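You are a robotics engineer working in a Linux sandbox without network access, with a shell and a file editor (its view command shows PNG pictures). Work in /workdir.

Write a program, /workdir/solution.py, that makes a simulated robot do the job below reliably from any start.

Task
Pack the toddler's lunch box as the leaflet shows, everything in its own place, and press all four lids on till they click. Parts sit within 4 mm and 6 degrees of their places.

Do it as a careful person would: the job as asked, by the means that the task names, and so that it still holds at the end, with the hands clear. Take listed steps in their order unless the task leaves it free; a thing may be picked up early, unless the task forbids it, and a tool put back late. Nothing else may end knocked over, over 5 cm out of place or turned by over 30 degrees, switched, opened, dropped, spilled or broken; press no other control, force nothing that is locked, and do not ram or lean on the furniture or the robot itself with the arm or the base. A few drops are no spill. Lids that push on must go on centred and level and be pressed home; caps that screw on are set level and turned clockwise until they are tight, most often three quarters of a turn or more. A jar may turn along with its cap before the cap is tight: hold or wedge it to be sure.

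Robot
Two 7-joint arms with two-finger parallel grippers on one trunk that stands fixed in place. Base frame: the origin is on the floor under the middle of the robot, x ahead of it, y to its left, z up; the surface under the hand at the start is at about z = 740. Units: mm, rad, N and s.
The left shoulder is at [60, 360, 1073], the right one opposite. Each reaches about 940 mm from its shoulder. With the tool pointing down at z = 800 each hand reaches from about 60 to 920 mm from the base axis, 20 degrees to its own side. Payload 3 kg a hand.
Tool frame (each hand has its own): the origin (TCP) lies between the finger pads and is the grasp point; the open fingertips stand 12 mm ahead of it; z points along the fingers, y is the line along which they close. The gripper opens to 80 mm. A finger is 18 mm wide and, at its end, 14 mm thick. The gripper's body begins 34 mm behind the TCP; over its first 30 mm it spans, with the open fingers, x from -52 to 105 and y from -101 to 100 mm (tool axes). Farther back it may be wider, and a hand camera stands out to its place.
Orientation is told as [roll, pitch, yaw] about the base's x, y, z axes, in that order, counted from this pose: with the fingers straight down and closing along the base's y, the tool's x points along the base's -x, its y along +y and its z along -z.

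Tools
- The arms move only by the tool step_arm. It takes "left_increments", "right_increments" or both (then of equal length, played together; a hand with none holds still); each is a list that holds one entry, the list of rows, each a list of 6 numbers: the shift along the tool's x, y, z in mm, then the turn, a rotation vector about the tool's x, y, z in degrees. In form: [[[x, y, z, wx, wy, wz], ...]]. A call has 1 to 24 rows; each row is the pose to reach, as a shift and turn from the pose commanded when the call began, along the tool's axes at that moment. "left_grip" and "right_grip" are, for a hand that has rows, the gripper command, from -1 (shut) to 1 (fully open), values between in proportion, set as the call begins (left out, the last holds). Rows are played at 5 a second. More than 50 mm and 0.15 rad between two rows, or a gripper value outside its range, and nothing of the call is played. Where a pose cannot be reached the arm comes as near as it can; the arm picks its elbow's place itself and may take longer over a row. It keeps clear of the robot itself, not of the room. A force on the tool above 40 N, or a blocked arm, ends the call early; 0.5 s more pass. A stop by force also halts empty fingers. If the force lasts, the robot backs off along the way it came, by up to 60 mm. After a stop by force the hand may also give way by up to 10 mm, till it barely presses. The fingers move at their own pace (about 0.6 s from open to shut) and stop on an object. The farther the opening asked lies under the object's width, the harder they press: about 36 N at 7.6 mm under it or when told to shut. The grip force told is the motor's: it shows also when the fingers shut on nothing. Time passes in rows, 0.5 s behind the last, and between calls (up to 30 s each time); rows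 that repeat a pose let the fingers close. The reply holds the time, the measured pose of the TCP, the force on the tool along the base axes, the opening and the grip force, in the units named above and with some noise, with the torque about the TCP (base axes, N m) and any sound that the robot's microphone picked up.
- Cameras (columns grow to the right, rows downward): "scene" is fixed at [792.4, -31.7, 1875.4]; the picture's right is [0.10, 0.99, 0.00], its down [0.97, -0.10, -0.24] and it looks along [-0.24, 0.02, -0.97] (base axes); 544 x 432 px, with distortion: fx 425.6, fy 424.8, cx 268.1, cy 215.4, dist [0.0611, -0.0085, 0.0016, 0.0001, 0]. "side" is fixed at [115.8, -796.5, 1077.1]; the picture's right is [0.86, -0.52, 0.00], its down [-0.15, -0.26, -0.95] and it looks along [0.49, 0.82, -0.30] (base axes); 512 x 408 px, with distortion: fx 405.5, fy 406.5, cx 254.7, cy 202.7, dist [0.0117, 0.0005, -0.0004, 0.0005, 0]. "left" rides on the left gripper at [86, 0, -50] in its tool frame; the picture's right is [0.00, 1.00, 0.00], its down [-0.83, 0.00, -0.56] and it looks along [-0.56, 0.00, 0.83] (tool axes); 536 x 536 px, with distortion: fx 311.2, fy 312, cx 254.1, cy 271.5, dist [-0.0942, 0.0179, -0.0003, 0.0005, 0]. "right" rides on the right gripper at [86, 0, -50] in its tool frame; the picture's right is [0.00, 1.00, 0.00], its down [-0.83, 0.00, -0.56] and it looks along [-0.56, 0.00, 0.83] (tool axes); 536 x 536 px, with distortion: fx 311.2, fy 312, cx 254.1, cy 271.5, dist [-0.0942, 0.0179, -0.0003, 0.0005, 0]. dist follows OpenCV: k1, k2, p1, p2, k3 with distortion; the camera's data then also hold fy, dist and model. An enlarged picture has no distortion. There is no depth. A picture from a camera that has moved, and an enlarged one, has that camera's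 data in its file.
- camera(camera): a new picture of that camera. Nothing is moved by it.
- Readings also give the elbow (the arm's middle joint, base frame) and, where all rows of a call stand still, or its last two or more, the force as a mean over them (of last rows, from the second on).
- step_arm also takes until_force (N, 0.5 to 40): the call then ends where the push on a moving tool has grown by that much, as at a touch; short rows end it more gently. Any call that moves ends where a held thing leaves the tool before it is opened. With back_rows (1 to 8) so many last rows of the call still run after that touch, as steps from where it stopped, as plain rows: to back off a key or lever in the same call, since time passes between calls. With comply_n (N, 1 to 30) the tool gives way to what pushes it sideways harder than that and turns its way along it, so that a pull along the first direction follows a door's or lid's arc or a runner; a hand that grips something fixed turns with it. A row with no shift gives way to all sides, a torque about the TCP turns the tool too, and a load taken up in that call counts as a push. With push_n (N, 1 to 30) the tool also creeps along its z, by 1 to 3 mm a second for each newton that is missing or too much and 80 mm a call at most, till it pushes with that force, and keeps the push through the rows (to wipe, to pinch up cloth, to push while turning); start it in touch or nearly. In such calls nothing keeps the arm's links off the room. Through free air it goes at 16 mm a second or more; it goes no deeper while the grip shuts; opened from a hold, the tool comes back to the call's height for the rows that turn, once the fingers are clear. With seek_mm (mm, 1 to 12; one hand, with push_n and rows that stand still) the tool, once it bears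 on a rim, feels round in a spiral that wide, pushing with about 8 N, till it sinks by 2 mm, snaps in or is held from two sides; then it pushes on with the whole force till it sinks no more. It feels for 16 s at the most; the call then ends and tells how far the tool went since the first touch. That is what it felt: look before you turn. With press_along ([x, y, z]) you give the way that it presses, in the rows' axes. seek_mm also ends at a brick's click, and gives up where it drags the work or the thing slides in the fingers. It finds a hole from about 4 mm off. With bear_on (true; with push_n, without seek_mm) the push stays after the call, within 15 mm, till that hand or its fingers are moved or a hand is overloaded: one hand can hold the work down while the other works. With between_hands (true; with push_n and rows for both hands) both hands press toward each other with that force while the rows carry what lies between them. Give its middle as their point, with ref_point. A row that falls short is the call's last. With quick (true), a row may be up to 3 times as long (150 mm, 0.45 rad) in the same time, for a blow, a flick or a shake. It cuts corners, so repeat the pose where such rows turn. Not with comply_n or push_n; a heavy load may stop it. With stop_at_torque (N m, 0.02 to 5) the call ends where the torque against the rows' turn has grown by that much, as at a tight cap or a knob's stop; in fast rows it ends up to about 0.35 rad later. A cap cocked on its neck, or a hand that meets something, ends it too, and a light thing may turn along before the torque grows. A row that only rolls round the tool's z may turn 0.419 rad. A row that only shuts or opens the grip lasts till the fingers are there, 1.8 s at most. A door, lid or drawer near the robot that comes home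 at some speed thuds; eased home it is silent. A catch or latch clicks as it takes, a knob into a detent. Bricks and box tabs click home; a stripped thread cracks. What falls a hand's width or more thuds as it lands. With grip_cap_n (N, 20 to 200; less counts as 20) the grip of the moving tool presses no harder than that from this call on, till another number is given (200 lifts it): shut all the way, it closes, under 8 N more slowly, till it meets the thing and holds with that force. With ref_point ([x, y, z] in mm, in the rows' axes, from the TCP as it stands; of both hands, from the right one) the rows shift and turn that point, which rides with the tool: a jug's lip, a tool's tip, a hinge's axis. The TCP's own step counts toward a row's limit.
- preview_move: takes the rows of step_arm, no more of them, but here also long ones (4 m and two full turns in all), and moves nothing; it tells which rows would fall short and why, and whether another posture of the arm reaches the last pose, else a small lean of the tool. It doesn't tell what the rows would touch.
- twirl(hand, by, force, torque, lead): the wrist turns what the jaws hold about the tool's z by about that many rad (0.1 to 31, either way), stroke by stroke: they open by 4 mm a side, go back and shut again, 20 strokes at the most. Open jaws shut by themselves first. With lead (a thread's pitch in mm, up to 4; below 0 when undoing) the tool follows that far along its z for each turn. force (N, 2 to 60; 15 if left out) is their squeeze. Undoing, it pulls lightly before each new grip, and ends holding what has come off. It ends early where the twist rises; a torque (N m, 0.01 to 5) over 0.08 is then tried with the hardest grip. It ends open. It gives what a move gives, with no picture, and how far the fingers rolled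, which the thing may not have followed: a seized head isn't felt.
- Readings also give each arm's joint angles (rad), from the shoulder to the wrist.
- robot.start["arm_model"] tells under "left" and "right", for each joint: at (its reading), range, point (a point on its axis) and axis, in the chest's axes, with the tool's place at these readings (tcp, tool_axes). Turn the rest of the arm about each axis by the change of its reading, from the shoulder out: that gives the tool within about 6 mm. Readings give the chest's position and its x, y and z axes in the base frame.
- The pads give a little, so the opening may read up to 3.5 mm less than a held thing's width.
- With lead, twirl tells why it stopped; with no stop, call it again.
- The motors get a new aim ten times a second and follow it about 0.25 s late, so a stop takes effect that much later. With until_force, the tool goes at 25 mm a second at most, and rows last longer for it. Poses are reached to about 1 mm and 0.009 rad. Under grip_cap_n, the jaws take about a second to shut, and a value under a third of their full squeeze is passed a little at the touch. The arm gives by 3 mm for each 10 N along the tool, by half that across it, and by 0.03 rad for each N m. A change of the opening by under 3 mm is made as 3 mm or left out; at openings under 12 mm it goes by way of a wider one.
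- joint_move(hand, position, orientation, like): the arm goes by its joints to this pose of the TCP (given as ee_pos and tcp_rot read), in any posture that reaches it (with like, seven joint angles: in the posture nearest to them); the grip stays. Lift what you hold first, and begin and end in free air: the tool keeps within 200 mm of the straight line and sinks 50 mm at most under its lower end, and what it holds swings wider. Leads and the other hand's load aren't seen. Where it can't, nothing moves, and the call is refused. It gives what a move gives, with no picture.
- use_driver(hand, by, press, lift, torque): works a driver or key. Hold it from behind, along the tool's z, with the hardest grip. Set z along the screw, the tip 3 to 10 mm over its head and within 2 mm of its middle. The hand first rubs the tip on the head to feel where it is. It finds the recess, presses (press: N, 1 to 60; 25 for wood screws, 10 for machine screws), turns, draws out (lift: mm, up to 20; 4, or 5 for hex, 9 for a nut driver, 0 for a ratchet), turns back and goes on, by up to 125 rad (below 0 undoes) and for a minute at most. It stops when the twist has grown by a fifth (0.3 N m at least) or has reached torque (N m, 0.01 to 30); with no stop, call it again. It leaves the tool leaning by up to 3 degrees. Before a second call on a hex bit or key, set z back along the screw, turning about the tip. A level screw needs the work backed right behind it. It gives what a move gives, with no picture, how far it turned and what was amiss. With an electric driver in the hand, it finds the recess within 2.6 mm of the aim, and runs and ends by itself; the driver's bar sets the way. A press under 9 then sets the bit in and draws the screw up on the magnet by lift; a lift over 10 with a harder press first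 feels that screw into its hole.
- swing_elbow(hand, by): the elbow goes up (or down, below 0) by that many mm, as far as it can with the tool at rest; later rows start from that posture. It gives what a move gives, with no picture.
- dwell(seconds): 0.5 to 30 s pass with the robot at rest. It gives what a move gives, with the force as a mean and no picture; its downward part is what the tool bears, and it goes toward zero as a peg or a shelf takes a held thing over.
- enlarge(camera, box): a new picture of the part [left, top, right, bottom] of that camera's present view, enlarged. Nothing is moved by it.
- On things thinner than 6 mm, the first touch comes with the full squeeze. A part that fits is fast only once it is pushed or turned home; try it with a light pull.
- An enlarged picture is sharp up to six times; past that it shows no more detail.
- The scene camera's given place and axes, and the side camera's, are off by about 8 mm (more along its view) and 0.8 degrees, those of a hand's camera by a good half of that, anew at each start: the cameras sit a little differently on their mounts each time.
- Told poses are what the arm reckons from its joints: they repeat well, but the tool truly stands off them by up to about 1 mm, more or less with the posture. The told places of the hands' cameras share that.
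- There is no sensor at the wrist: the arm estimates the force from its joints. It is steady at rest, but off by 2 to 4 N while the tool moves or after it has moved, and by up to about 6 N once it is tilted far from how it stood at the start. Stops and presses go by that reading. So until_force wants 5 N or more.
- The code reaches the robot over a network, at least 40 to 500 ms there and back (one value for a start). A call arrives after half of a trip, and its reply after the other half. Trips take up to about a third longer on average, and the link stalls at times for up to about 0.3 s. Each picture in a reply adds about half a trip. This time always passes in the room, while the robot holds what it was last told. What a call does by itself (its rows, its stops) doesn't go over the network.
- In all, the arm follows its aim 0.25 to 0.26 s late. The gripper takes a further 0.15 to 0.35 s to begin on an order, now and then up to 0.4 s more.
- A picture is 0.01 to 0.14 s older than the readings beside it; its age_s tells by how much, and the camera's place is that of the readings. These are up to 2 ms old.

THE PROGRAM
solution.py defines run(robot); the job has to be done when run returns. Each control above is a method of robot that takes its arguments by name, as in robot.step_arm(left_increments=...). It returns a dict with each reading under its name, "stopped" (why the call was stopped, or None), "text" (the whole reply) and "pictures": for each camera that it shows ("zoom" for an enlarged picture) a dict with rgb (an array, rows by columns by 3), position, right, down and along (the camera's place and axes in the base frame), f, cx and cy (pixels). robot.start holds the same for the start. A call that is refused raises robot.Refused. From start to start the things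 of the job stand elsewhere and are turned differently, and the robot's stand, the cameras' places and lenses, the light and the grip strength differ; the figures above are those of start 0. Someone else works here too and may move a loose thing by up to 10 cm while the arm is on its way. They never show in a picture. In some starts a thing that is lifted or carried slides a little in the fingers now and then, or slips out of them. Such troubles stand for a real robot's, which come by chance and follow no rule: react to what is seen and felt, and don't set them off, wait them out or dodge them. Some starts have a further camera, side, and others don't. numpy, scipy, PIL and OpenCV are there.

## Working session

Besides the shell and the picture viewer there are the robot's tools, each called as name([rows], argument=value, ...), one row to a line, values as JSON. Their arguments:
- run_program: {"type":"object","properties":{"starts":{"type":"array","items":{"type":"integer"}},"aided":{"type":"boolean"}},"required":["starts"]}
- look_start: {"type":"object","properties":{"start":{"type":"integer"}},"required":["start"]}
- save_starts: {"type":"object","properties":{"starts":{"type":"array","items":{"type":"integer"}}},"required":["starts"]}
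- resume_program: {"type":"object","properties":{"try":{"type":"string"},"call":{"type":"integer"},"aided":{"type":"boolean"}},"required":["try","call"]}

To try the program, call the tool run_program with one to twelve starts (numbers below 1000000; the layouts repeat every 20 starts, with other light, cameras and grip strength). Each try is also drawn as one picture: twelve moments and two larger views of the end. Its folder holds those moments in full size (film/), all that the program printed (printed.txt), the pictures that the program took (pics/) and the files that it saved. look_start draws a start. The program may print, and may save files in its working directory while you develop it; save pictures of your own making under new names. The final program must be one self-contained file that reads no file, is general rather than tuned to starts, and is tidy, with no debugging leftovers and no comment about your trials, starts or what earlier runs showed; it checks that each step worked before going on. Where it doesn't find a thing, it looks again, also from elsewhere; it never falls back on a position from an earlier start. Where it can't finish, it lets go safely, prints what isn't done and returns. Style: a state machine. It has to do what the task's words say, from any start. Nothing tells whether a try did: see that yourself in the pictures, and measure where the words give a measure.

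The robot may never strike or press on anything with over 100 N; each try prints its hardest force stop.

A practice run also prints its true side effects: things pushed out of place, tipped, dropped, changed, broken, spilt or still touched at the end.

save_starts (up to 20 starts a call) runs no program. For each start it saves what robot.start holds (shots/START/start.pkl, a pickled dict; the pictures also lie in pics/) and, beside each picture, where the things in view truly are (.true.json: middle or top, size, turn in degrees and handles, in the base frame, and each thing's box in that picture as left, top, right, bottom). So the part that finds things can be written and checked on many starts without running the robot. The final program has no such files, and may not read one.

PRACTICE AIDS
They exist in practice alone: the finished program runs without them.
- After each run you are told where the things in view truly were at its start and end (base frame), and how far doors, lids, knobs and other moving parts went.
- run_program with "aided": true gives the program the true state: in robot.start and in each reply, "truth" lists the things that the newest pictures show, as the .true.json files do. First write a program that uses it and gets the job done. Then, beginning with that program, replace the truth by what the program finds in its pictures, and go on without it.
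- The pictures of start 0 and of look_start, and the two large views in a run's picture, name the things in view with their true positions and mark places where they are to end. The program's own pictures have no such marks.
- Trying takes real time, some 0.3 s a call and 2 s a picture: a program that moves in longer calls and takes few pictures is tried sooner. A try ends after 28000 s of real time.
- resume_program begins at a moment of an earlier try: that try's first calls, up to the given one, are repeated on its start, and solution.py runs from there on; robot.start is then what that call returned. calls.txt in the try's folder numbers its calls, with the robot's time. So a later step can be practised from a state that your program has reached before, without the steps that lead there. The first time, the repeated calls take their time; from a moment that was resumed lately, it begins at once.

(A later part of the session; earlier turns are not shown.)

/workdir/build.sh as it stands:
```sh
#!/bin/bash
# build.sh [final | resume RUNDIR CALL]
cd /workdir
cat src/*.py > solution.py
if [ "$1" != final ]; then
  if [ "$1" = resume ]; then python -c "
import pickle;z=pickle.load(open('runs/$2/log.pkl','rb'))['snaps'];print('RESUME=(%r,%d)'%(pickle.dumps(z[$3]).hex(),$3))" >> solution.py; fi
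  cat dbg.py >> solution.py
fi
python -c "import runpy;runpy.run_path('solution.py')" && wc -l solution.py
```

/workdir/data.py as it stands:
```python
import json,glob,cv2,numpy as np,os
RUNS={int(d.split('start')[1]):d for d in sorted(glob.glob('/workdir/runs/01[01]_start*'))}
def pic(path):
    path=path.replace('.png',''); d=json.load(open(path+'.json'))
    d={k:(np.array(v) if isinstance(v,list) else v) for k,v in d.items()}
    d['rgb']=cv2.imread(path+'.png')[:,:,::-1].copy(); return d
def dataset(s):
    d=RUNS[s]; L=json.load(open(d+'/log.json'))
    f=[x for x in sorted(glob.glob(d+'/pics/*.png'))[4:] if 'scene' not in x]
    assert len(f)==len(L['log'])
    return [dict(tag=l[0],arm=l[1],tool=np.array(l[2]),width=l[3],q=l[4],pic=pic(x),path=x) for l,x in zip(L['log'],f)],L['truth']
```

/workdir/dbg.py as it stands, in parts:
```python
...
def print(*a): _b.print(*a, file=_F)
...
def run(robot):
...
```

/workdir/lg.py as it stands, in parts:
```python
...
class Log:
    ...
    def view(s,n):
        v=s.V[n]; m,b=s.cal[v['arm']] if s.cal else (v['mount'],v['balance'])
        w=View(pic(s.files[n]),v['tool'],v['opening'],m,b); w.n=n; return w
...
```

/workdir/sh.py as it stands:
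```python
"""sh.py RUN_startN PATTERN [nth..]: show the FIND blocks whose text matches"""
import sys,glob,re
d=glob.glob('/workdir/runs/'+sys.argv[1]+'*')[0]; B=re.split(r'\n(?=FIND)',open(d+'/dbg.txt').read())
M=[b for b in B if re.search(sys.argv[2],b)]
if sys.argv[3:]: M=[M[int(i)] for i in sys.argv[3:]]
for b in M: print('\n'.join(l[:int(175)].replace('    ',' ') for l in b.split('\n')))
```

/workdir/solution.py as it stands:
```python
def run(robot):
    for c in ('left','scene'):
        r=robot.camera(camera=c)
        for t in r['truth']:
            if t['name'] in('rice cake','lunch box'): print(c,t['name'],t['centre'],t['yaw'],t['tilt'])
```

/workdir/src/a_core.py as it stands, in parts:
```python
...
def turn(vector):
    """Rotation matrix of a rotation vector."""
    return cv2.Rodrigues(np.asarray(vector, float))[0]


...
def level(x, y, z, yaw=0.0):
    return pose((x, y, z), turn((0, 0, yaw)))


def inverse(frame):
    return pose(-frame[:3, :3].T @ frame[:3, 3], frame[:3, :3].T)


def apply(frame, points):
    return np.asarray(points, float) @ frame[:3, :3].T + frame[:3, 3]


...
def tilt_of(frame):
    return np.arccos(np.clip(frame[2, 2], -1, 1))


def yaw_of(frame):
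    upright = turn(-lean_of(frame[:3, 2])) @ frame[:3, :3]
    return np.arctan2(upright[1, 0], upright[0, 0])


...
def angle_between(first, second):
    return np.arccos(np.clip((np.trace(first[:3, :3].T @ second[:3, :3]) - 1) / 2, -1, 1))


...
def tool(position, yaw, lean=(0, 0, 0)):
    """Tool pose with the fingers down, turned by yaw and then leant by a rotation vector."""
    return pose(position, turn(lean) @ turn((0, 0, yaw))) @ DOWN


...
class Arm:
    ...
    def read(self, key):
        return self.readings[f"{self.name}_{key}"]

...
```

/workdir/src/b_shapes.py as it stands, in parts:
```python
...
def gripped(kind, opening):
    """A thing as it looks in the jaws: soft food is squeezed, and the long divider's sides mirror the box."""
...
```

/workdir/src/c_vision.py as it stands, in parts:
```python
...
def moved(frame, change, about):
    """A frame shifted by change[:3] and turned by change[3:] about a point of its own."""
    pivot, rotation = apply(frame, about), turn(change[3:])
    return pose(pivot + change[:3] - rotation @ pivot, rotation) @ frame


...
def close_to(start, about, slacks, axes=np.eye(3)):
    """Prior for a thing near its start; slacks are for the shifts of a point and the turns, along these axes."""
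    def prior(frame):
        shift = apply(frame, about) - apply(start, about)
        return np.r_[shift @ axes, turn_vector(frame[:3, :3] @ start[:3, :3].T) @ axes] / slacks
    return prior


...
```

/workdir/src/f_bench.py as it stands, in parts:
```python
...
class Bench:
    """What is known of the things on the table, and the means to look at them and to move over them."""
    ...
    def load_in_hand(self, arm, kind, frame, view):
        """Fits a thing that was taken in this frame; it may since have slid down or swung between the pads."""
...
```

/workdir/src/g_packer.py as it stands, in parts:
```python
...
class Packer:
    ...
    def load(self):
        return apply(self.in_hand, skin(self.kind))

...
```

View /workdir/a.png

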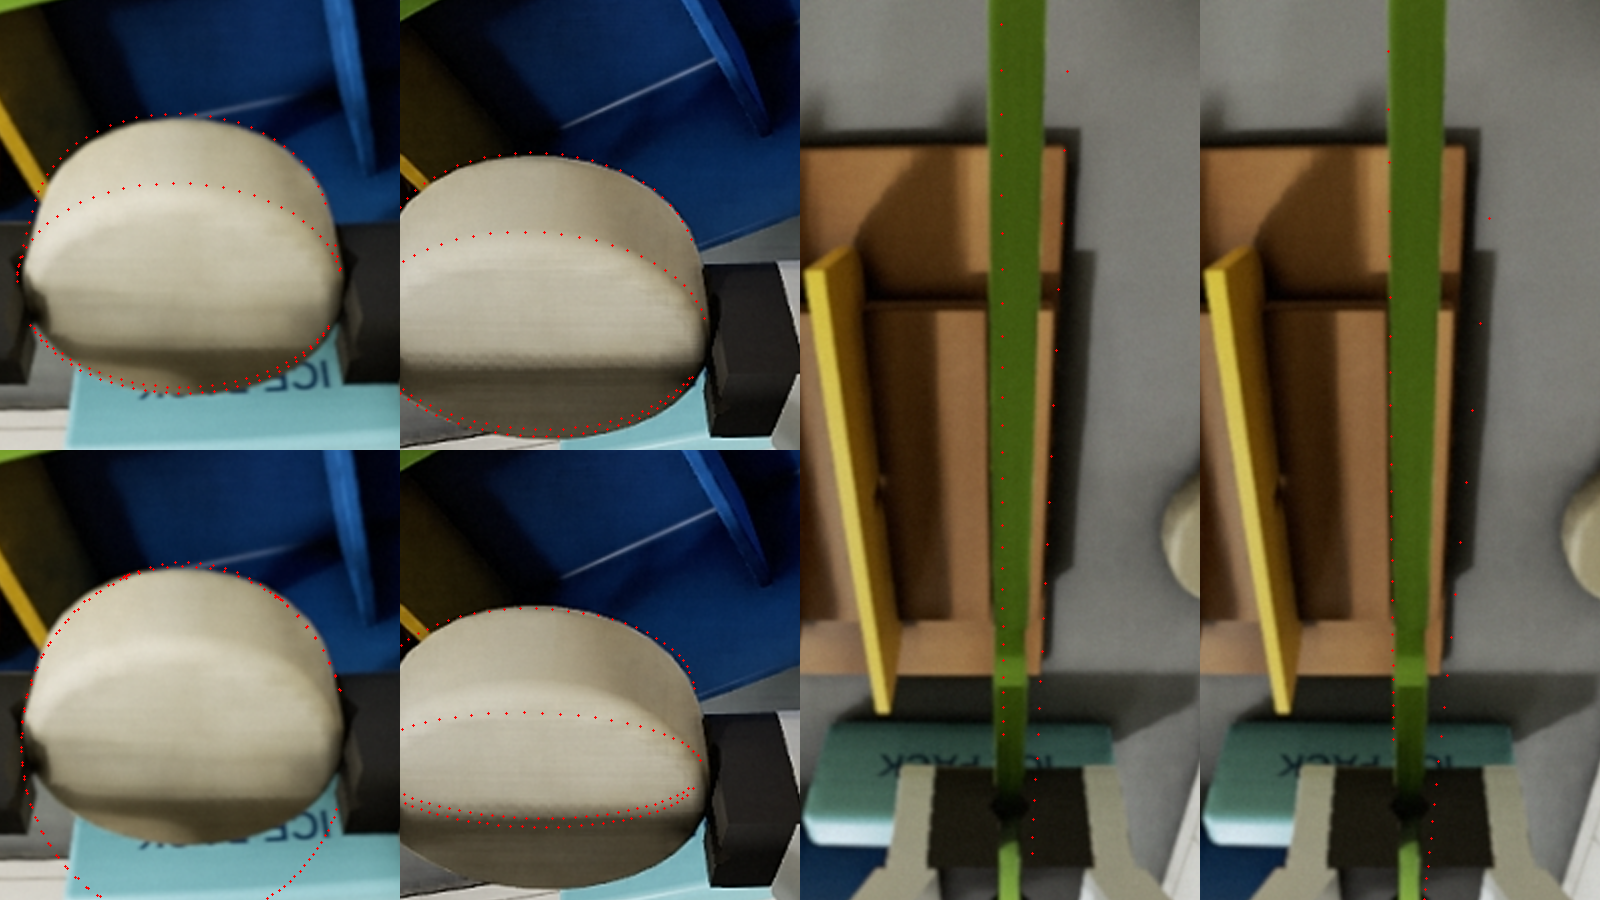

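```bash
cd /workdir; python sh.py 044_start142 'FIND long' | head -70
```

```text
FIND long divider #32 t64 cpu27 j3 0.0 0.5
  plan left c1 at[796.3 192.  764. ] pick t0 c1 o23 l0.0 g(0,p0) place z776 fall0 
 relocate long divider v35 s0.78 n102 d[-0.9 -1.1  0.1] a0.1 err[-0.6  0.8  0. ] y0.2 t0/0
 close_in long divider v37 s0.92 n80 d[-0.4 -0.   0.1] a0.3 err[-1.   0.8  0.1] y0.0 t0/0
 grasp #40 w3.2/35.0
 load_in_hand long divider v43 s0.58 n80 d[-1.5 -0.2 -0.2] a0.1 err[-1.   0.6  9.4] y0.3 t0/0
 load_in_hand long divider v43 s0.57 n85 d[-1.4  0.2 -0.2] a1.5 err[-0.9  1.   6.4] y0.4 t1/0
 follow_box lunch box v43 s0.97 n137 d[-0.6 -0.7  0.1] a0.1 err[-1.   0.8 -0.5] y-0.5 t0/0
  #46 l [ 690.4 -102.4  786.4] F[ 0.3 -0.2  0.2] w2.9/35.4 row 18 (left hand): the force on the tool changed by as much as  
long divider: it does not go down into its place
RECOVER long divider #46 t117 cpu28 j3 0.2 0.2
 load_in_hand long divider v49 s0.14 n68 d[0.1 0.  0. ] a0.4 err[-0.1 -0.2  9.8] y-0.5 t0/0
 load_in_hand long divider v49 s0.55 n79 d[-1.5  2.1  7.3] a9.1 err[-1.7  1.9 14.1] y-0.4 t9/0
 load_in_hand long divider v49 s0.43 n71 d[-1.1  2.5  9.8] a10.7 err[-1.3  2.3 11.6] y-0.3 t11/0
 load_in_hand long divider v49 s0.35 n72 d[-1.1 -0.3  4.4] a1.0 err[-1.3  3.  10.7] y-0.1 t14/0
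 load_in_hand long divider v49 s0.31 n41 d[-1.7  7.8  1.2] a31.8 err[-1.9  4.1  7.4] y-0.5 t18/0
 load_in_hand long divider v49 s0.00 n0 d[-1.5  0.2 -1.5] a0.8 err[-1.7  7.1  6.3] y-0.4 t31/0
 load_in_hand long divider v49 s0.00 n0 d[-0.1 13.9  0.2] a58.0 err[-0.3  6.5  7.8] y1.6 t28/0
  #52 l [797.  189.5 802.4] F[0.7 0.3 0.1] w2.9/35.1 row 16 (left hand): the force on the tool changed by as much as  
long divider: it does not go down into its place
RECOVER long divider #52 t129 cpu29 j3 0.3 0.2
 load_in_hand long divider v55 s0.12 n69 d[1.7 0.1 0. ] a0.0 err[ 1.5 -0.2 10.3] y-0.4 t9/2
 load_in_hand long divider v55 s0.43 n40 d[-2.   4.9 -3.9] a19.3 err[-2.2  4.6  3.4] y-0.9 t10/2
 load_in_hand long divider v55 s0.41 n42 d[-1.7  5.4 -1.7] a21.7 err[-1.9  5.1  0.6] y-0.7 t13/2
 load_in_hand long divider v55 s0.40 n42 d[-1.7  2.1 -5.9] a8.0 err[-1.9  5.3  0.3] y-0.6 t13/2
 load_in_hand long divider v55 s0.00 n0 d[-2.3 10.   4.7] a41.6 err[-2.5  6.4 11.9] y-0.8 t19/2
 load_in_hand long divider v55 s0.00 n0 d[-1.5  0.7 -0.2] a2.9 err[-1.8  7.7  6.9] y-0.2 t24/2
 load_in_hand long divider v55 s0.18 n71 d[3.5 7.6 6.5] a33.3 err[ 3.3  0.5 15.7] y-2.2 t6/2
  #58 l [797.7 191.5 808.6] F[-0.1  0.7 -0.2] w2.9/35.7 row 14 (left hand): the force on the tool changed by as much as  
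long divider: it does not go down into its place
RECOVER long divider #58 t139 cpu29 j3 0.4 0.2
 load_in_hand long divider v61 s0.06 n69 d[ 0.2  0.  -0. ] a0.1 err[ 0.2  1.3 10.5] y-0.2 t19/9
 load_in_hand long divider v61 s0.27 n72 d[-1.   3.5 16.5] a13.2 err[-1.   4.8 24. ] y-0.0 t6/9
 load_in_hand long divider v61 s0.28 n72 d[-1.1  3.5 20.9] a13.4 err[-1.1  4.8 23.4] y-0.1 t6/9
 load_in_hand long divider v61 s0.60 n41 d[-2.1  1.9 -6.7] a7.5 err[-2.2  6.6 -0.9] y-0.6 t2/9
 load_in_hand long divider v61 s0.00 n0 d[-0.9  9.9  1. ] a41.7 err[-0.9  8.1  9. ] y1.7 t9/9
 load_in_hand long divider v61 s0.52 n45 d[-1.8 -2.7 -6.4] a10.6 err[-1.9  6.1 -0.3] y-0.1 t1/9
 load_in_hand long divider v61 s0.47 n54 d[-2.7 10.  -5.6] a45.6 err[-2.6  5.2  5. ] y-1.2 t4/9
  #64 l [798.2 190.6 808.9] F[ 0.4  0.5 -0.9] w2.9/34.8 row 15 (left hand): the force on the tool changed by as much as  
long divider: it does not go down into its place
RECOVER long divider #64 t149 cpu29 j3 0.4 0.2
 load_in_hand long divider v67 s0.34 n80 d[-1.3  0.2  0.1] a0.4 err[-1.1  1.9 11.5] y-0.1 t22/10
 load_in_hand long divider v67 s0.00 n0 d[-0.5  6.6  1.9] a27.0 err[-0.3  8.3 10.4] y1.8 t5/10
 load_in_hand long divider v67 s0.58 n48 d[-1.4  4.6 -2.7] a18.8 err[-1.2  6.3  0.7] y-0.1 t3/10
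 load_in_hand long divider v67 s0.58 n49 d[-1.4  1.4 -6.5] a5.7 err[-1.2  6.5  0.1] y-0.0 t2/10
 load_in_hand long divider v67 s0.00 n0 d[-2.  10.1 -1.1] a42.6 err[-1.7  8.7  8. ] y1.2 t7/10
 load_in_hand long divider v67 s0.00 n0 d[ -1.5   2.7 -15.6] a9.6 err[-1.3 11.8 -9. ] y-0.0 t18/10
 load_in_hand long divider v67 s0.51 n55 d[-2.   9.4 -4.5] a44.2 err[-1.7  5.2  7.4] y-0.6 t8/10
  #71 l [797.1 189.2 790.5] F[ 0.   1.2 -1.3] w2.9/35.2 row 7 (left hand): the force on the tool changed by as much as w 
 lower #71 d[ 0.6 -1.   2.3] w2.9/35.2
FIND long divider #73 t165 cpu30 j3 0.4 0.2
  plan left c1 at[795.8 189.8 766.4] pick t0 c1 o23 l0.0 g(0,p0) place z776 fall0 
 relocate long divider v75 s0.79 n102 d[-1.  -3.3 -2.4] a0.1 err[-0.3  0.6  0. ] y-0.0 t0/0
 close_in long divider v77 s0.95 n81 d[-0.5  0.   0.1] a0.3 err[-0.8  0.6  0.1] y-0.1 t0/0
 grasp #80 w3.2/34.9
 load_in_hand long divider v83 s0.78 n77 d[-1.3 -0.1  0.5] a0.7 err[-1.3  0.2  0.4] y0.3 t0/0
 load_in_hand long divider v83 s0.78 n79 d[-1.5  0.4  4.6] a2.8 err[-1.5  0.7  1.5] y0.5 t3/0
 follow_box lunch box v83 s0.97 n141 d[ 0.7  0.  -0.1] a0.1 err[-0.3  0.8 -0.7] y0.4 t0/0
 lower #87 d[0.5 0.1 0.4] w3.2/35.4
  #92 l [ 683.8 -103.6  792.1] F[0.2 0.1 0.8] w0.0/25.0 row 10 (left hand): the force on the tool changed by as much as  
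 follow_box lunch box v95 s1.00 n157 d[1.1 0.6 0.3] a0.2 err[-1.2  1.4 -0.4] y0.2 t0/0
 measure long divider v95 s0.68 n108 d[ 1.7 -2.8 -0. ] a0.3 err[ 1.  -1.9 -0. ] y0.5 t0/0
 measure long divider v97 s0.56 n231 d[-0.2  1.7 -0.1] a0.2 err[ 0.8 -0.2 -0.1] y0.4 t0/0
 CHECK off[ 1.5 -1.2  0. ] TRUE-err[ 0.6 -0.5  0. ] y0.0 t0/0
```

```bash
cd /workdir; cp -r src bak/src_0100; cat hk1.txt | head -40; cat ed.py; cat >> dbg.py <<'E'
E
python - <<'E'
s=open('/workdir/dbg.py').read()
if 'ONLY' not in s:
    s=s.replace("        P.run()\n","        if 'ONLY' in globals(): P.todo = P.todo[:ONLY]\n        if 'PRE' in globals(): exec(PRE, dict(globals(), P=P, b=P.bench))\n        P.run()\n")
    open('/workdir/dbg.py','w').write(s)
E
./build.sh; echo "ONLY=3" >> solution.py
```

```text
HOOK='''
t=[t for t in b.loose if t.kind is SPOON][0]; b.loose.remove(t)
P.plan=Plan(0,b.arms[1],t,np.eye(4),Option(0,None,60),None); P.find_box=P.seek_dropped; P.last_seen=t.middle; P.todo=P.todo[:1]
_su=Bench.side_up
def su(s,arm,thing):
    _su(s,arm,thing); print('SIDE', [(round(f.roll/DEG), round(f.score,2), f.seen) for f in s.fits]); thing.frame=s.fits[2].frame
Bench.side_up=su
'''
def sub(p,*pairs):
    p='/workdir/'+p; s=open(p).read()
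    for a,b in zip(pairs[::2],pairs[1::2]):
        assert s.count(a)==1,(p,a,s.count(a)); s=s.replace(a,b)
    open(p,'w').write(s)
def cut(p,a,b,new):
    p='/workdir/'+p; s=open(p).read(); i=s.index(a); j=s.index(b,i+1) if b else len(s)
    open(p,'w').write(s[:i]+new+s[j:])
2133 solution.py
```

run_program(starts=[204,205,207], aided=true)

```text
start 204: the program ran to its end; ended at 208 s after 99 calls; force stops 0; side effects: none; picture: runs/047_start204/film.png
truly, at the start (base frame, mm): lunch box middle [644.0, 8.0, 768.0], turned -94.0 degrees; long divider middle [791.0, 270.0, 764.0], turned -93.0 degrees; short divider middle [719.0, 274.0, 764.0], turned -93.0 degrees; short divider middle [755.0, 272.0, 764.0], turned -93.0 degrees; purple snack pot middle [604.0, -299.0, 759.0], turned 125.0 degrees; green snack pot middle [614.0, -403.0, 759.0], turned -75.0 degrees; orange snack pot middle [573.0, -189.0, 759.0], turned 66.0 degrees; sandwich square middle [497.0, 367.0, 760.0], turned -69.0 degrees; rice cake middle [596.0, 237.0, 758.0], turned -46.0 degrees; sandwich square middle [481.0, 250.0, 756.0], turned -66.0 degrees; rice cake middle [688.0, 456.0, 748.0], turned -180.0 degrees; mini muffin middle [895.0, 303.0, 760.0], turned 145.0 degrees; ice pack middle [830.0, 33.0, 763.0], turned -66.0 degrees; chunky spoon middle [466.0, 90.0, 748.0], turned -95.0 degrees; chunky fork middle [504.0, -35.0, 748.0], turned -82.0 degrees; snack pot lid middle [480.0, -172.0, 745.0], turned 180.0 degrees
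truly, at the end (base frame, mm): lunch box middle [645.0, 8.0, 768.0], turned -94.0 degrees; long divider middle [628.0, 23.0, 762.0], turned -94.0 degrees; short divider middle [625.0, -10.0, 762.0], turned -4.0 degrees; short divider middle [631.0, 58.0, 762.0], turned -4.0 degrees; purple snack pot middle [604.0, -299.0, 759.0], turned 125.0 degrees; green snack pot middle [614.0, -403.0, 759.0], turned -75.0 degrees; orange snack pot middle [573.0, -189.0, 759.0], turned 66.0 degrees; sandwich square middle [497.0, 367.0, 760.0], turned -69.0 degrees; rice cake middle [596.0, 237.0, 758.0], turned -46.0 degrees; sandwich square middle [481.0, 250.0, 756.0], turned -66.0 degrees; rice cake middle [688.0, 456.0, 748.0], turned -180.0 degrees; mini muffin middle [895.0, 303.0, 760.0], turned 145.0 degrees; ice pack middle [830.0, 33.0, 763.0], turned -66.0 degrees; chunky spoon middle [466.0, 90.0, 748.0], turned -95.0 degrees; chunky fork middle [504.0, -35.0, 748.0], turned -82.0 degrees; snack pot lid middle [480.0, -172.0, 745.0], turned 180.0 degrees

start 205: the program ran to its end; ended at 217 s after 100 calls; force stops 0; side effects: none; picture: runs/047_start205/film.png
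truly, at the start (base frame, mm): lunch box middle [645.0, 0.0, 768.0], turned -90.0 degrees; long divider middle [802.0, 223.0, 764.0], turned -87.0 degrees; short divider middle [730.0, 220.0, 764.0], turned -87.0 degrees; short divider middle [766.0, 222.0, 764.0], turned -87.0 degrees; purple snack pot middle [639.0, -207.0, 759.0], turned -45.0 degrees; green snack pot middle [571.0, -376.0, 759.0], turned -4.0 degrees; orange snack pot middle [560.0, -285.0, 759.0], turned -171.0 degrees; sandwich square middle [866.0, 373.0, 751.0], turned -168.0 degrees; rice cake middle [629.0, 423.0, 753.0], turned -22.0 degrees; sandwich square middle [469.0, 189.0, 751.0], turned -28.0 degrees; rice cake middle [475.0, 313.0, 748.0], turned -77.0 degrees; mini muffin middle [598.0, 520.0, 760.0], turned -150.0 degrees; ice pack middle [816.0, -33.0, 763.0], turned -142.0 degrees; chunky spoon middle [484.0, 64.0, 748.0], turned -111.0 degrees; chunky fork middle [491.0, -49.0, 748.0], turned -142.0 degrees; snack pot lid middle [553.0, -179.0, 745.0], turned 166.0 degrees
truly, at the end (base frame, mm): lunch box middle [645.0, 0.0, 768.0], turned -90.0 degrees; long divider middle [628.0, 14.0, 762.0], turned -90.0 degrees; short divider middle [628.0, -20.0, 762.0], turned 0.0 degrees; short divider middle [628.0, 49.0, 762.0], turned 0.0 degrees; purple snack pot middle [639.0, -207.0, 759.0], turned -45.0 degrees; green snack pot middle [571.0, -376.0, 759.0], turned -4.0 degrees; orange snack pot middle [560.0, -285.0, 759.0], turned -171.0 degrees; sandwich square middle [866.0, 373.0, 751.0], turned -168.0 degrees; rice cake middle [629.0, 423.0, 753.0], turned -22.0 degrees; sandwich square middle [469.0, 189.0, 751.0], turned -28.0 degrees; rice cake middle [475.0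, 313.0, 748.0], turned -77.0 degrees; mini muffin middle [598.0, 520.0, 760.0], turned -150.0 degrees; ice pack middle [816.0, -33.0, 763.0], turned -142.0 degrees; chunky spoon middle [484.0, 64.0, 748.0], turned -111.0 degrees; chunky fork middle [491.0, -49.0, 748.0], turned -142.0 degrees; snack pot lid middle [553.0, -179.0, 745.0], turned 166.0 degrees

start 207: the program ran to its end; ended at 237 s after 102 calls; force stops 0; side effects: none; picture: runs/047_start207/film.png
truly, at the start (base frame, mm): lunch box middle [702.0, 32.0, 768.0], turned -87.0 degrees; long divider middle [844.0, 327.0, 764.0], turned -88.0 degrees; short divider middle [772.0, 325.0, 764.0], turned -88.0 degrees; short divider middle [808.0, 326.0, 764.0], turned -88.0 degrees; purple snack pot middle [549.0, -348.0, 759.0], turned -64.0 degrees; green snack pot middle [641.0, -328.0, 759.0], turned -177.0 degrees; orange snack pot middle [650.0, -139.0, 759.0], turned 4.0 degrees; sandwich square middle [518.0, 327.0, 751.0], turned -157.0 degrees; rice cake middle [611.0, 262.0, 758.0], turned -9.0 degrees; sandwich square middle [564.0, 513.0, 751.0], turned -101.0 degrees; rice cake middle [792.0, 491.0, 748.0], turned -72.0 degrees; mini muffin middle [933.0, 300.0, 760.0], turned -94.0 degrees; ice pack middle [853.0, 29.0, 763.0], turned -114.0 degrees; chunky spoon middle [545.0, 108.0, 748.0], turned 119.0 degrees; chunky fork middle [519.0, -43.0, 748.0], turned 109.0 degrees; snack pot lid middle [537.0, -146.0, 745.0], turned 97.0 degrees
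truly, at the end (base frame, mm): lunch box middle [703.0, 32.0, 768.0], turned -87.0 degrees; long divider middle [685.0, 45.0, 762.0], turned -87.0 degrees; short divider middle [687.0, 11.0, 762.0], turned 3.0 degrees; short divider middle [684.0, 80.0, 762.0], turned 3.0 degrees; purple snack pot middle [549.0, -348.0, 759.0], turned -64.0 degrees; green snack pot middle [641.0, -328.0, 759.0], turned -177.0 degrees; orange snack pot middle [650.0, -139.0, 759.0], turned 4.0 degrees; sandwich square middle [518.0, 327.0, 751.0], turned -157.0 degrees; rice cake middle [611.0, 262.0, 758.0], turned -9.0 degrees; sandwich square middle [564.0, 513.0, 751.0], turned -101.0 degrees; rice cake middle [792.0, 491.0, 748.0], turned -72.0 degrees; mini muffin middle [933.0, 300.0, 760.0], turned -94.0 degrees; ice pack middle [853.0, 29.0, 763.0], turned -114.0 degrees; chunky spoon middle [545.0, 108.0, 748.0], turned 119.0 degrees; chunky fork middle [519.0, -43.0, 748.0], turned 109.0 degrees; snack pot lid middle [537.0, -146.0, 745.0], turned 97.0 degrees
```

```bash
cd /workdir; python rep.py 047; for s in 204 205 207; do python sh.py 047_start$s 'FIND short' -1 | head -22; done; sed -n 76,88p runs/047_start205/calls.txt | tr '\n' ';'
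```

```text
== 047_start204 ['END #99 t208 cpu28']
  short divider: off[4.2 0.1 0. ] TRUE-err[-0.4 -0.7  0. ] y0.0 t0/0
== 047_start205 ['END #100 t217 cpu29']
== 047_start207 ['END #102 t237 cpu30']
FIND short divider #77 t166 cpu27 j3 0.1 0.3
  plan left c2 at[755.6 270.1 764.1] pick t0 c1 o23 l0.0 g(-19,p0) place z776 fall0 
 relocate short divider v79 s1.00 n82 d[-2.4  0.  -0. ] a0.1 err[-0.7 -1.9  0. ] y-0.2 t0/0
 close_in short divider v81 s1.00 n81 d[-0.1  0.2  0.1] a0.1 err[-0.8 -1.6  0.1] y-0.3 t0/0
 grasp #84 w3.2/35.3
 load_in_hand short divider v87 s0.97 n65 d[-1.7 -2.  -0. ] a0.3 err[ 1.3 -2.8  4. ] y0.6 t0/5
 follow_box lunch box v87 s0.99 n140 d[-0.   0.  -0.2] a0.0 err[-0.3 -1.8 -0.8] y-0.3 t0/0
  #90 l [614.   59.5 783.4] F[-1.2  1.3  0.5] w3.2/35.1 row 17 (left hand): the force on the tool changed by as much as  
 lower #90 d[ 0.9 -0.5  7.2] w3.2/35.1
  #95 l [632.3  62.2 792. ] F[-1.3 -0.6 -1.5] w0.0/25.1 row 10 (left hand): the force on the tool changed by as much as  
 follow_box lunch box v98 s1.00 n181 d[-0.1 -0.2 -0. ] a0.0 err[-0.4 -2.  -0.7] y-0.3 t0/0
 measure short divider v98 s0.98 n66 d[ 0.  -0.4  0. ] a0.1 err[-0.6 -2.2  0. ] y-0.5 t0/0
 CHECK off[ 0.1 -0.4  0. ] TRUE-err[-0.5  0.1  0. ] y0.0 t0/0
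FIND short divider #77 t172 cpu29 j3 0.1 0.2
  plan left c2 at[765.3 221.6 764.1] pick t0 c1 o23 l0.0 g(-19,p0) place z776 fall0 
 relocate short divider v79 s0.98 n55 d[-5.4 -0.2 -0.1] a0.2 err[-2.   0.4  0. ] y-0.5 t0/0
 close_in short divider v81 s1.00 n81 d[0.2 0.2 0.1] a0.0 err[-1.8  0.6  0.1] y-0.5 t0/0
 grasp #84 w3.2/36.0
 load_in_hand short divider v87 s0.99 n42 d[-0.7  0.1  0.1] a0.2 err[-1.6 -0.6 -0.2] y-0.2 t0/0
 follow_box lunch box v87 s0.94 n142 d[ 0.2  0.4 -0.2] a0.0 err[-1.2  0.  -0.8] y-0.1 t0/0
 lower #91 d[ 0.8 -0.6 -0.1] w3.2/35.8
  #96 l [626.2  54.8 792.6] F[-1.2 -0.7  1.5] w0.0/25.7 row 8 (left hand): the force on the tool changed by as much as w 
 follow_box lunch box v99 s1.00 n180 d[ 0.  -0.5 -0.1] a0.0 err[-1.2 -0.4 -0.8] y-0.1 t0/0
 measure short divider v99 s1.00 n69 d[-0.9  0.3  0. ] a0.4 err[-3.  -0.2  0. ] y0.3 t0/0
 CHECK off[-0.9  0.3  0. ] TRUE-err[-1.  0.  0.] y0.0 t0/0
FIND short divider #79 t188 cpu29 j3 0.3 0.2
  plan left c2 at[806.9 327.7 764.1] pick t0 c1 o23 l0.0 g(-19,p0) place z776 fall0 
 relocate short divider v81 s0.96 n55 d[-5.9  0.3 -0.1] a0.3 err[-2.  2.  0.] y0.2 t0/0
 close_in short divider v83 s0.98 n53 d[0.1 0.  0. ] a0.2 err[-2.   2.1  0. ] y-0.1 t0/0
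 grasp #86 w3.2/31.4
 load_in_hand short divider v89 s0.96 n44 d[-0.3 -0.8  0.1] a0.0 err[-1.2  1.   0.8] y-0.2 t0/0
 follow_box lunch box v89 s0.97 n150 d[ 0.9  0.  -0.6] a0.0 err[-0.3  0.9 -1.2] y-0.2 t0/0
 lower #93 d[ 0.8 -0.   0.4] w3.2/31.2
  #98 l [682.6  87.5 791.9] F[ 2.1 -0.2 -0.4] w0.0/21.8 row 9 (left hand): the force on the tool changed by as much as w 
 follow_box lunch box v101 s1.00 n188 d[-0.5 -0.2 -0.2] a0.1 err[-0.8  0.7 -0.8] y-0.2 t0/0
 measure short divider v101 s0.98 n66 d[0.6 0.4 0. ] a0.1 err[-1.5  1.2  0. ] y-0.3 t0/0
 CHECK off[0.6 0.4 0. ] TRUE-err[-1.5 -0.   0. ] y0.0 t0/0
76 172.4 s step_arm;77 172.5 s camera;78 177.8 s step_arm;79 177.9 s camera;80 179.6 s step_arm;81 179.7 s camera;82 180.9 s step_arm;83 182.9 s step_arm;84 184.5 s step_arm;85 186.7 s step_arm;86 191.0 s step_arm;87 191.2 s camera;88 192.3 s step_arm;
```

```bash
cd /workdir; cat > solution.py <<'E'
def run(robot):
    print(robot.start['text'][:900])
    for k in range(3):
        r=robot.camera(camera='left')
        print(r['left_ee_pos'],r['left_tcp_rot'],r['left_grip_width'],r['left_grip_force'],r['clock'])
        for t in r['truth']:
            if t['name'] in('short divider',) and t['centre'][1]>100: print(t['name'],t['centre'],t['yaw'],t['tilt'])
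        robot.dwell(seconds=1)
E
```

```text
(no output)
```

resume_program(try="045_start205", call=85, aided=true)

```text
start 205: the program crashed; ended at 184 s after 1 calls; force stops 0; side effects: divider is still touched; picture: runs/048_start205/film.png
truly, at the start (base frame, mm): lunch box middle [645.0, 0.0, 768.0], turned -90.0 degrees; long divider middle [802.0, 223.0, 764.0], turned -87.0 degrees; short divider middle [730.0, 220.0, 764.0], turned -87.0 degrees; short divider middle [766.0, 222.0, 764.0], turned -87.0 degrees; purple snack pot middle [639.0, -207.0, 759.0], turned -45.0 degrees; green snack pot middle [571.0, -376.0, 759.0], turned -4.0 degrees; orange snack pot middle [560.0, -285.0, 759.0], turned -171.0 degrees; sandwich square middle [866.0, 373.0, 751.0], turned -168.0 degrees; rice cake middle [629.0, 423.0, 753.0], turned -22.0 degrees; sandwich square middle [469.0, 189.0, 751.0], turned -28.0 degrees; rice cake middle [475.0, 313.0, 748.0], turned -77.0 degrees; mini muffin middle [598.0, 520.0, 760.0], turned -150.0 degrees; ice pack middle [816.0, -33.0, 763.0], turned -142.0 degrees; chunky spoon middle [484.0, 64.0, 748.0], turned -111.0 degrees; chunky fork middle [491.0, -49.0, 748.0], turned -142.0 degrees; snack pot lid middle [553.0, -179.0, 745.0], turned 166.0 degrees
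truly, at the end (base frame, mm): lunch box middle [645.0, 1.0, 768.0], turned -90.0 degrees; long divider middle [627.0, 15.0, 762.0], turned -90.0 degrees; short divider middle [628.0, -20.0, 762.0], turned 0.0 degrees; short divider middle [762.0, 221.0, 845.0], turned -88.0 degrees; purple snack pot middle [639.0, -207.0, 759.0], turned -45.0 degrees; green snack pot middle [571.0, -376.0, 759.0], turned -4.0 degrees; orange snack pot middle [560.0, -285.0, 759.0], turned -171.0 degrees; sandwich square middle [866.0, 373.0, 751.0], turned -168.0 degrees; rice cake middle [629.0, 423.0, 753.0], turned -22.0 degrees; sandwich square middle [469.0, 189.0, 751.0], turned -28.0 degrees; rice cake middle [475.0, 313.0, 748.0], turned -77.0 degrees; mini muffin middle [598.0, 520.0, 760.0], turned -150.0 degrees; ice pack middle [816.0, -33.0, 763.0], turned -142.0 degrees; chunky spoon middle [484.0, 64.0, 748.0], turned -111.0 degrees; chunky fork middle [491.0, -49.0, 748.0], turned -142.0 degrees; snack pot lid middle [553.0, -179.0, 745.0], turned 166.0 degrees
clock: 184.3
left_ee_pos: [761.2, 240.0, 859.7]
left_tcp_rot: [0.003, 0.0, -1.527]
left_ft_force: [-1.3, -1.2, 1.4]
left_moment: [0.09, -0.08, -0.08]
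left_grip_width: 3.2
left_grip_force: 36.0
left_joint angles: [-0.059, 0.77, 0.284, 1.517, -0.255, 0.888, -1.218]
left_elbow: [338.1, 353.0, 1245.1]
right_ee_pos: [382.0, -440.7, 1059.2]
right_tcp_rot: [0.003, -0.002, 0.005]
right_ft_force: [-1.4, -0.8, 1.5]
right_moment: [0.13, -0.09, 0.02]
right_grip_width: 79.9
right_grip_force: 0.1
right_joint angles: [-0.466, -0.695, 0.206, 2.73, 0.152, 1.1, -0.38]
right_elbow: [-58.1, -282.1, 1367.0]
left joints allow a turn about the tool's z of: [2.618, -3.84]
chest position: [-0.1, -0.1, 1073.2]
chest axes: [[1.0, 0.0, 0.0], [0.0, 1.0, 0.0], [0.0, 0.0, 1.0]]
Traceback (most recent call last):
  File "solution.py", line 5, in run
    print(r['left_ee_pos'],r['left_tcp_rot'],r['left_grip_width'],r['left_grip_force'],r['clock'])
          ~^^^^^^^^^^^^^^^
KeyError: 'left_ee_pos'
```

```bash
cd /workdir; cat > z3.py <<'E'
from lg import *
import lg
R=pickle.load(open('inhand.pkl','rb'))
g0=gripped
def g1(kind,o):
    k=g0(kind,o); k.faces=[] if kind is RICE_CAKE else k.faces; return k
Ls={}
res={0:[],1:[]}
for x in R:
    if x['k']!='rice cake' or not x['t']: continue
    L=Ls.get(x['d']) or Ls.setdefault(x['d'],Log(x['d'])); v=L.view(x['n'])
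    class A: opening=x['o']
    for j,g in enumerate((g0,g1)):
        lg.gripped=g
        r=lg.Bench.load_in_hand(None,A,RICE_CAKE,x['f0'],v)
        pads=apply(inverse(x['f0']),v.tool[:3,3]); ax=v.tool[:3,1]
        sw=[]
        for a in (15,-15):
            q=lg.Bench.load_in_hand(None,A,RICE_CAKE,moved(x['f0'],np.r_[0,0,3,a*DEG*ax],pads),v); sw.append(angle_between(q.frame,x['f0'])/DEG)
        e=(r.middle-x['t']['centre'])@v.tool[:3,:3]
        res[j].append([r.score,*e,abs(tilt_of(r.frame)/DEG-x['t']['tilt']),*sw])
for j in res:
    a=np.array(res[j]); print(len(a),'score pct',np.percentile(a[:,0],[0,5,50,95]).round(2).tolist(),'mean',a[:,1:4].mean(0),'sd',a[:,1:4].std(0).round(2).tolist(),'max',abs(a[:,1:4]).max(0),'false swings',(a[:,4]>5).sum(),'true swing left',np.percentile(a[:,5:],[50,75,90],axis=0).T.round().tolist())
E
time python z3.py
```

```text
191 score pct [0.39, 0.58, 0.74, 0.85] mean [ 0.3  0.1 -0.1] sd [1.16, 0.89, 0.81] max [3.5 2.1 5.6] false swings 3 true swing left [[2.0, 14.0, 19.0], [17.0, 18.0, 22.0]]
191 score pct [0.44, 0.74, 0.86, 0.96] mean [0.1 0.1 0.3] sd [1.16, 0.86, 1.01] max [3.5 2.  6.7] false swings 9 true swing left [[1.0, 8.0, 16.0], [1.0, 3.0, 15.0]]
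real	1m4.270s
user	0m56.960s
sys	0m0.895s
```

```bash
cd /workdir; cat > z4.py <<'E'
from lg import *
from multiprocessing import Pool
R=pickle.load(open('inhand.pkl','rb'))
def allfits(kind,o,frame,view,face):
    shape=gripped(kind,o)
    if not face: shape.faces=[]
    pads, axes = apply(inverse(frame), view.tool[:3, 3]), turn((0, 0, yaw_of(view.tool @ DOWN)))
    out=[fit(shape, frame, [view], close_to(frame, pads, (1, 1, 0.4, .03, 0.005, 0.003), axes), (4, 2.5, 1.5))]
    for slide, swing in ((3, 0), (8, 0), (4, 14), (4, -14), (4, 30), (4, -30)):
        start = moved(frame, np.r_[-slide * UP, swing * DEG * axes[:, 1]], pads)
        out.append(fit(shape, start, [view], close_to(start, pads, (1, 1, 3, .03, 0.08, 0.01), axes), (10, 7, 4, 2.5, 1.5)))
    return out
def one(x):
    v=Log(x['d']).view(x['n']); f=x['f0']; pads=apply(inverse(f),v.tool[:3,3]); o={}
    for face in (1,0):
        for name,(sl,a) in dict(none=(0,0),slide=(6,0),p=(4,15),m=(4,-15)).items():
            F=allfits(RICE_CAKE,x['o'],moved(f,np.r_[0,0,sl,a*DEG*v.tool[:3,1]],pads),v,face)
            o[face,name]=[(t.score,abs(tilt_of(t.frame)/DEG-x['t']['tilt']),np.linalg.norm((t.middle-x['t']['centre'])[:2]),(t.middle-x['t']['centre'])[2]) for t in F]
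    return o
X=[x for x in R if x['k']=='rice cake' and x['t']]
with Pool(2) as p: O=p.map(one,X)
pickle.dump(O,open('z4.pkl','wb'))
E
time python z4.py; cat > z5.py <<'E'
import pickle,numpy as np
O=pickle.load(open('z4.pkl','rb'))
def pick(F,margin,lim):
    b=F[0]; tb=b[0]+margin
    for i,f in enumerate(F[1:]):
        if tb<(1 if i==0 else lim) and f[0]>tb: b,tb=f,f[0]+.05
    return b
for face in (1,0):
  print('base scores',{n:np.percentile([o[face,n][0][0] for o in O],[2,10,50,90]).round(2).tolist() for n in ('none','slide','p','m')})
  for margin,lim in ((.12,.7),(.2,.7),(.25,.8),(.3,.8),(.3,.9),(.35,.9)):
    print(face,margin,lim,{n:(lambda a:('tilt>8: %d'%(a[:,1]>8).sum(),'z>3.5: %d'%(abs(a[:,3])>3.5).sum()))(np.array([pick(o[face,n],margin,lim) for o in O])) for n in ('none','slide','p','m')})
E
python z5.py
```

```text
base scores {'none': [0.54, 0.6, 0.74, 0.84], 'slide': [0.28, 0.36, 0.48, 0.68], 'p': [0.26, 0.3, 0.39, 0.49], 'm': [0.34, 0.41, 0.47, 0.58]}
1 0.12 0.7 {'none': ('tilt>8: 3', 'z>3.5: 3'), 'slide': ('tilt>8: 53', 'z>3.5: 44'), 'p': ('tilt>8: 44', 'z>3.5: 25'), 'm': ('tilt>8: 155', 'z>3.5: 109')}
1 0.2 0.7 {'none': ('tilt>8: 0', 'z>3.5: 1'), 'slide': ('tilt>8: 37', 'z>3.5: 63'), 'p': ('tilt>8: 48', 'z>3.5: 28'), 'm': ('tilt>8: 161', 'z>3.5: 109')}
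1 0.25 0.8 {'none': ('tilt>8: 0', 'z>3.5: 1'), 'slide': ('tilt>8: 16', 'z>3.5: 57'), 'p': ('tilt>8: 59', 'z>3.5: 31'), 'm': ('tilt>8: 117', 'z>3.5: 56')}
1 0.3 0.8 {'none': ('tilt>8: 0', 'z>3.5: 1'), 'slide': ('tilt>8: 14', 'z>3.5: 85'), 'p': ('tilt>8: 84', 'z>3.5: 53'), 'm': ('tilt>8: 132', 'z>3.5: 64')}
1 0.3 0.9 {'none': ('tilt>8: 0', 'z>3.5: 1'), 'slide': ('tilt>8: 15', 'z>3.5: 84'), 'p': ('tilt>8: 83', 'z>3.5: 53'), 'm': ('tilt>8: 129', 'z>3.5: 62')}
1 0.35 0.9 {'none': ('tilt>8: 0', 'z>3.5: 1'), 'slide': ('tilt>8: 8', 'z>3.5: 112'), 'p': ('tilt>8: 102', 'z>3.5: 68'), 'm': ('tilt>8: 149', 'z>3.5: 70')}
base scores {'none': [0.65, 0.74, 0.85, 0.93], 'slide': [0.28, 0.43, 0.54, 0.63], 'p': [0.3, 0.35, 0.44, 0.57], 'm': [0.36, 0.55, 0.63, 0.72]}
0 0.12 0.7 {'none': ('tilt>8: 6', 'z>3.5: 6'), 'slide': ('tilt>8: 8', 'z>3.5: 8'), 'p': ('tilt>8: 26', 'z>3.5: 10'), 'm': ('tilt>8: 50', 'z>3.5: 26')}
0 0.2 0.7 {'none': ('tilt>8: 2', 'z>3.5: 2'), 'slide': ('tilt>8: 5', 'z>3.5: 23'), 'p': ('tilt>8: 33', 'z>3.5: 15'), 'm': ('tilt>8: 84', 'z>3.5: 37')}
0 0.25 0.8 {'none': ('tilt>8: 0', 'z>3.5: 1'), 'slide': ('tilt>8: 8', 'z>3.5: 40'), 'p': ('tilt>8: 34', 'z>3.5: 17'), 'm': ('tilt>8: 119', 'z>3.5: 57')}
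0 0.3 0.8 {'none': ('tilt>8: 0', 'z>3.5: 1'), 'slide': ('tilt>8: 5', 'z>3.5: 74'), 'p': ('tilt>8: 44', 'z>3.5: 25'), 'm': ('tilt>8: 154', 'z>3.5: 77')}
0 0.3 0.9 {'none': ('tilt>8: 0', 'z>3.5: 1'), 'slide': ('tilt>8: 10', 'z>3.5: 68'), 'p': ('tilt>8: 44', 'z>3.5: 25'), 'm': ('tilt>8: 153', 'z>3.5: 79')}
0 0.35 0.9 {'none': ('tilt>8: 0', 'z>3.5: 2'), 'slide': ('tilt>8: 4', 'z>3.5: 116'), 'p': ('tilt>8: 62', 'z>3.5: 39'), 'm': ('tilt>8: 176', 'z>3.5: 95')}
real	2m8.464s
user	3m33.572s
sys	0m1.243s
```

```bash
cd /workdir; cat > z6.py <<'E'
from lg import *
import lg
R=pickle.load(open('inhand.pkl','rb'))
g0=gripped
def g1(kind,o):
    k=g0(kind,o); k.faces=[] if kind is RICE_CAKE else k.faces; return k
G=inverse(level(0,0,17,0)@DOWN); S=[]
for d in sorted({x['d'] for x in R})[-40:]:
    L=Log(d)
    for n,w in L.V.items():
        if w['kind']=='rice cake' and w['state'] in('approach','check'):
            v=L.view(n)
            class A: opening=46
            s=[]
            for g in (g0,g1):
                lg.gripped=g; s.append(lg.Bench.load_in_hand(None,A,RICE_CAKE,v.tool@G,v).score)
            S.append(s)
print(len(S),np.percentile(S,[50,90,97,100],axis=0).T.round(2).tolist())
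E
time python z6.py; grep -n "LONG\b" src/*.py
```

```text
165 [[0.37, 0.46, 0.52, 0.65], [0.34, 0.52, 0.65, 0.69]]
src/b_shapes.py:152:LONG = (*CUTLERY, ICE_PACK)
src/b_shapes.py:153:PARTS = (*DIVIDERS, *POTS, POT_LID, *FOOD, *LONG)
src/c_vision.py:241:        return self.kind in LONG and tilt_of(self.frame) > 45 * DEG
src/c_vision.py:247:        return QUARTER * round(np.arctan2(across, up) / QUARTER) if self.kind in LONG and abs(along) < 0.8 else 0.0
real	1m6.534s
user	0m53.663s
sys	0m0.912s
```

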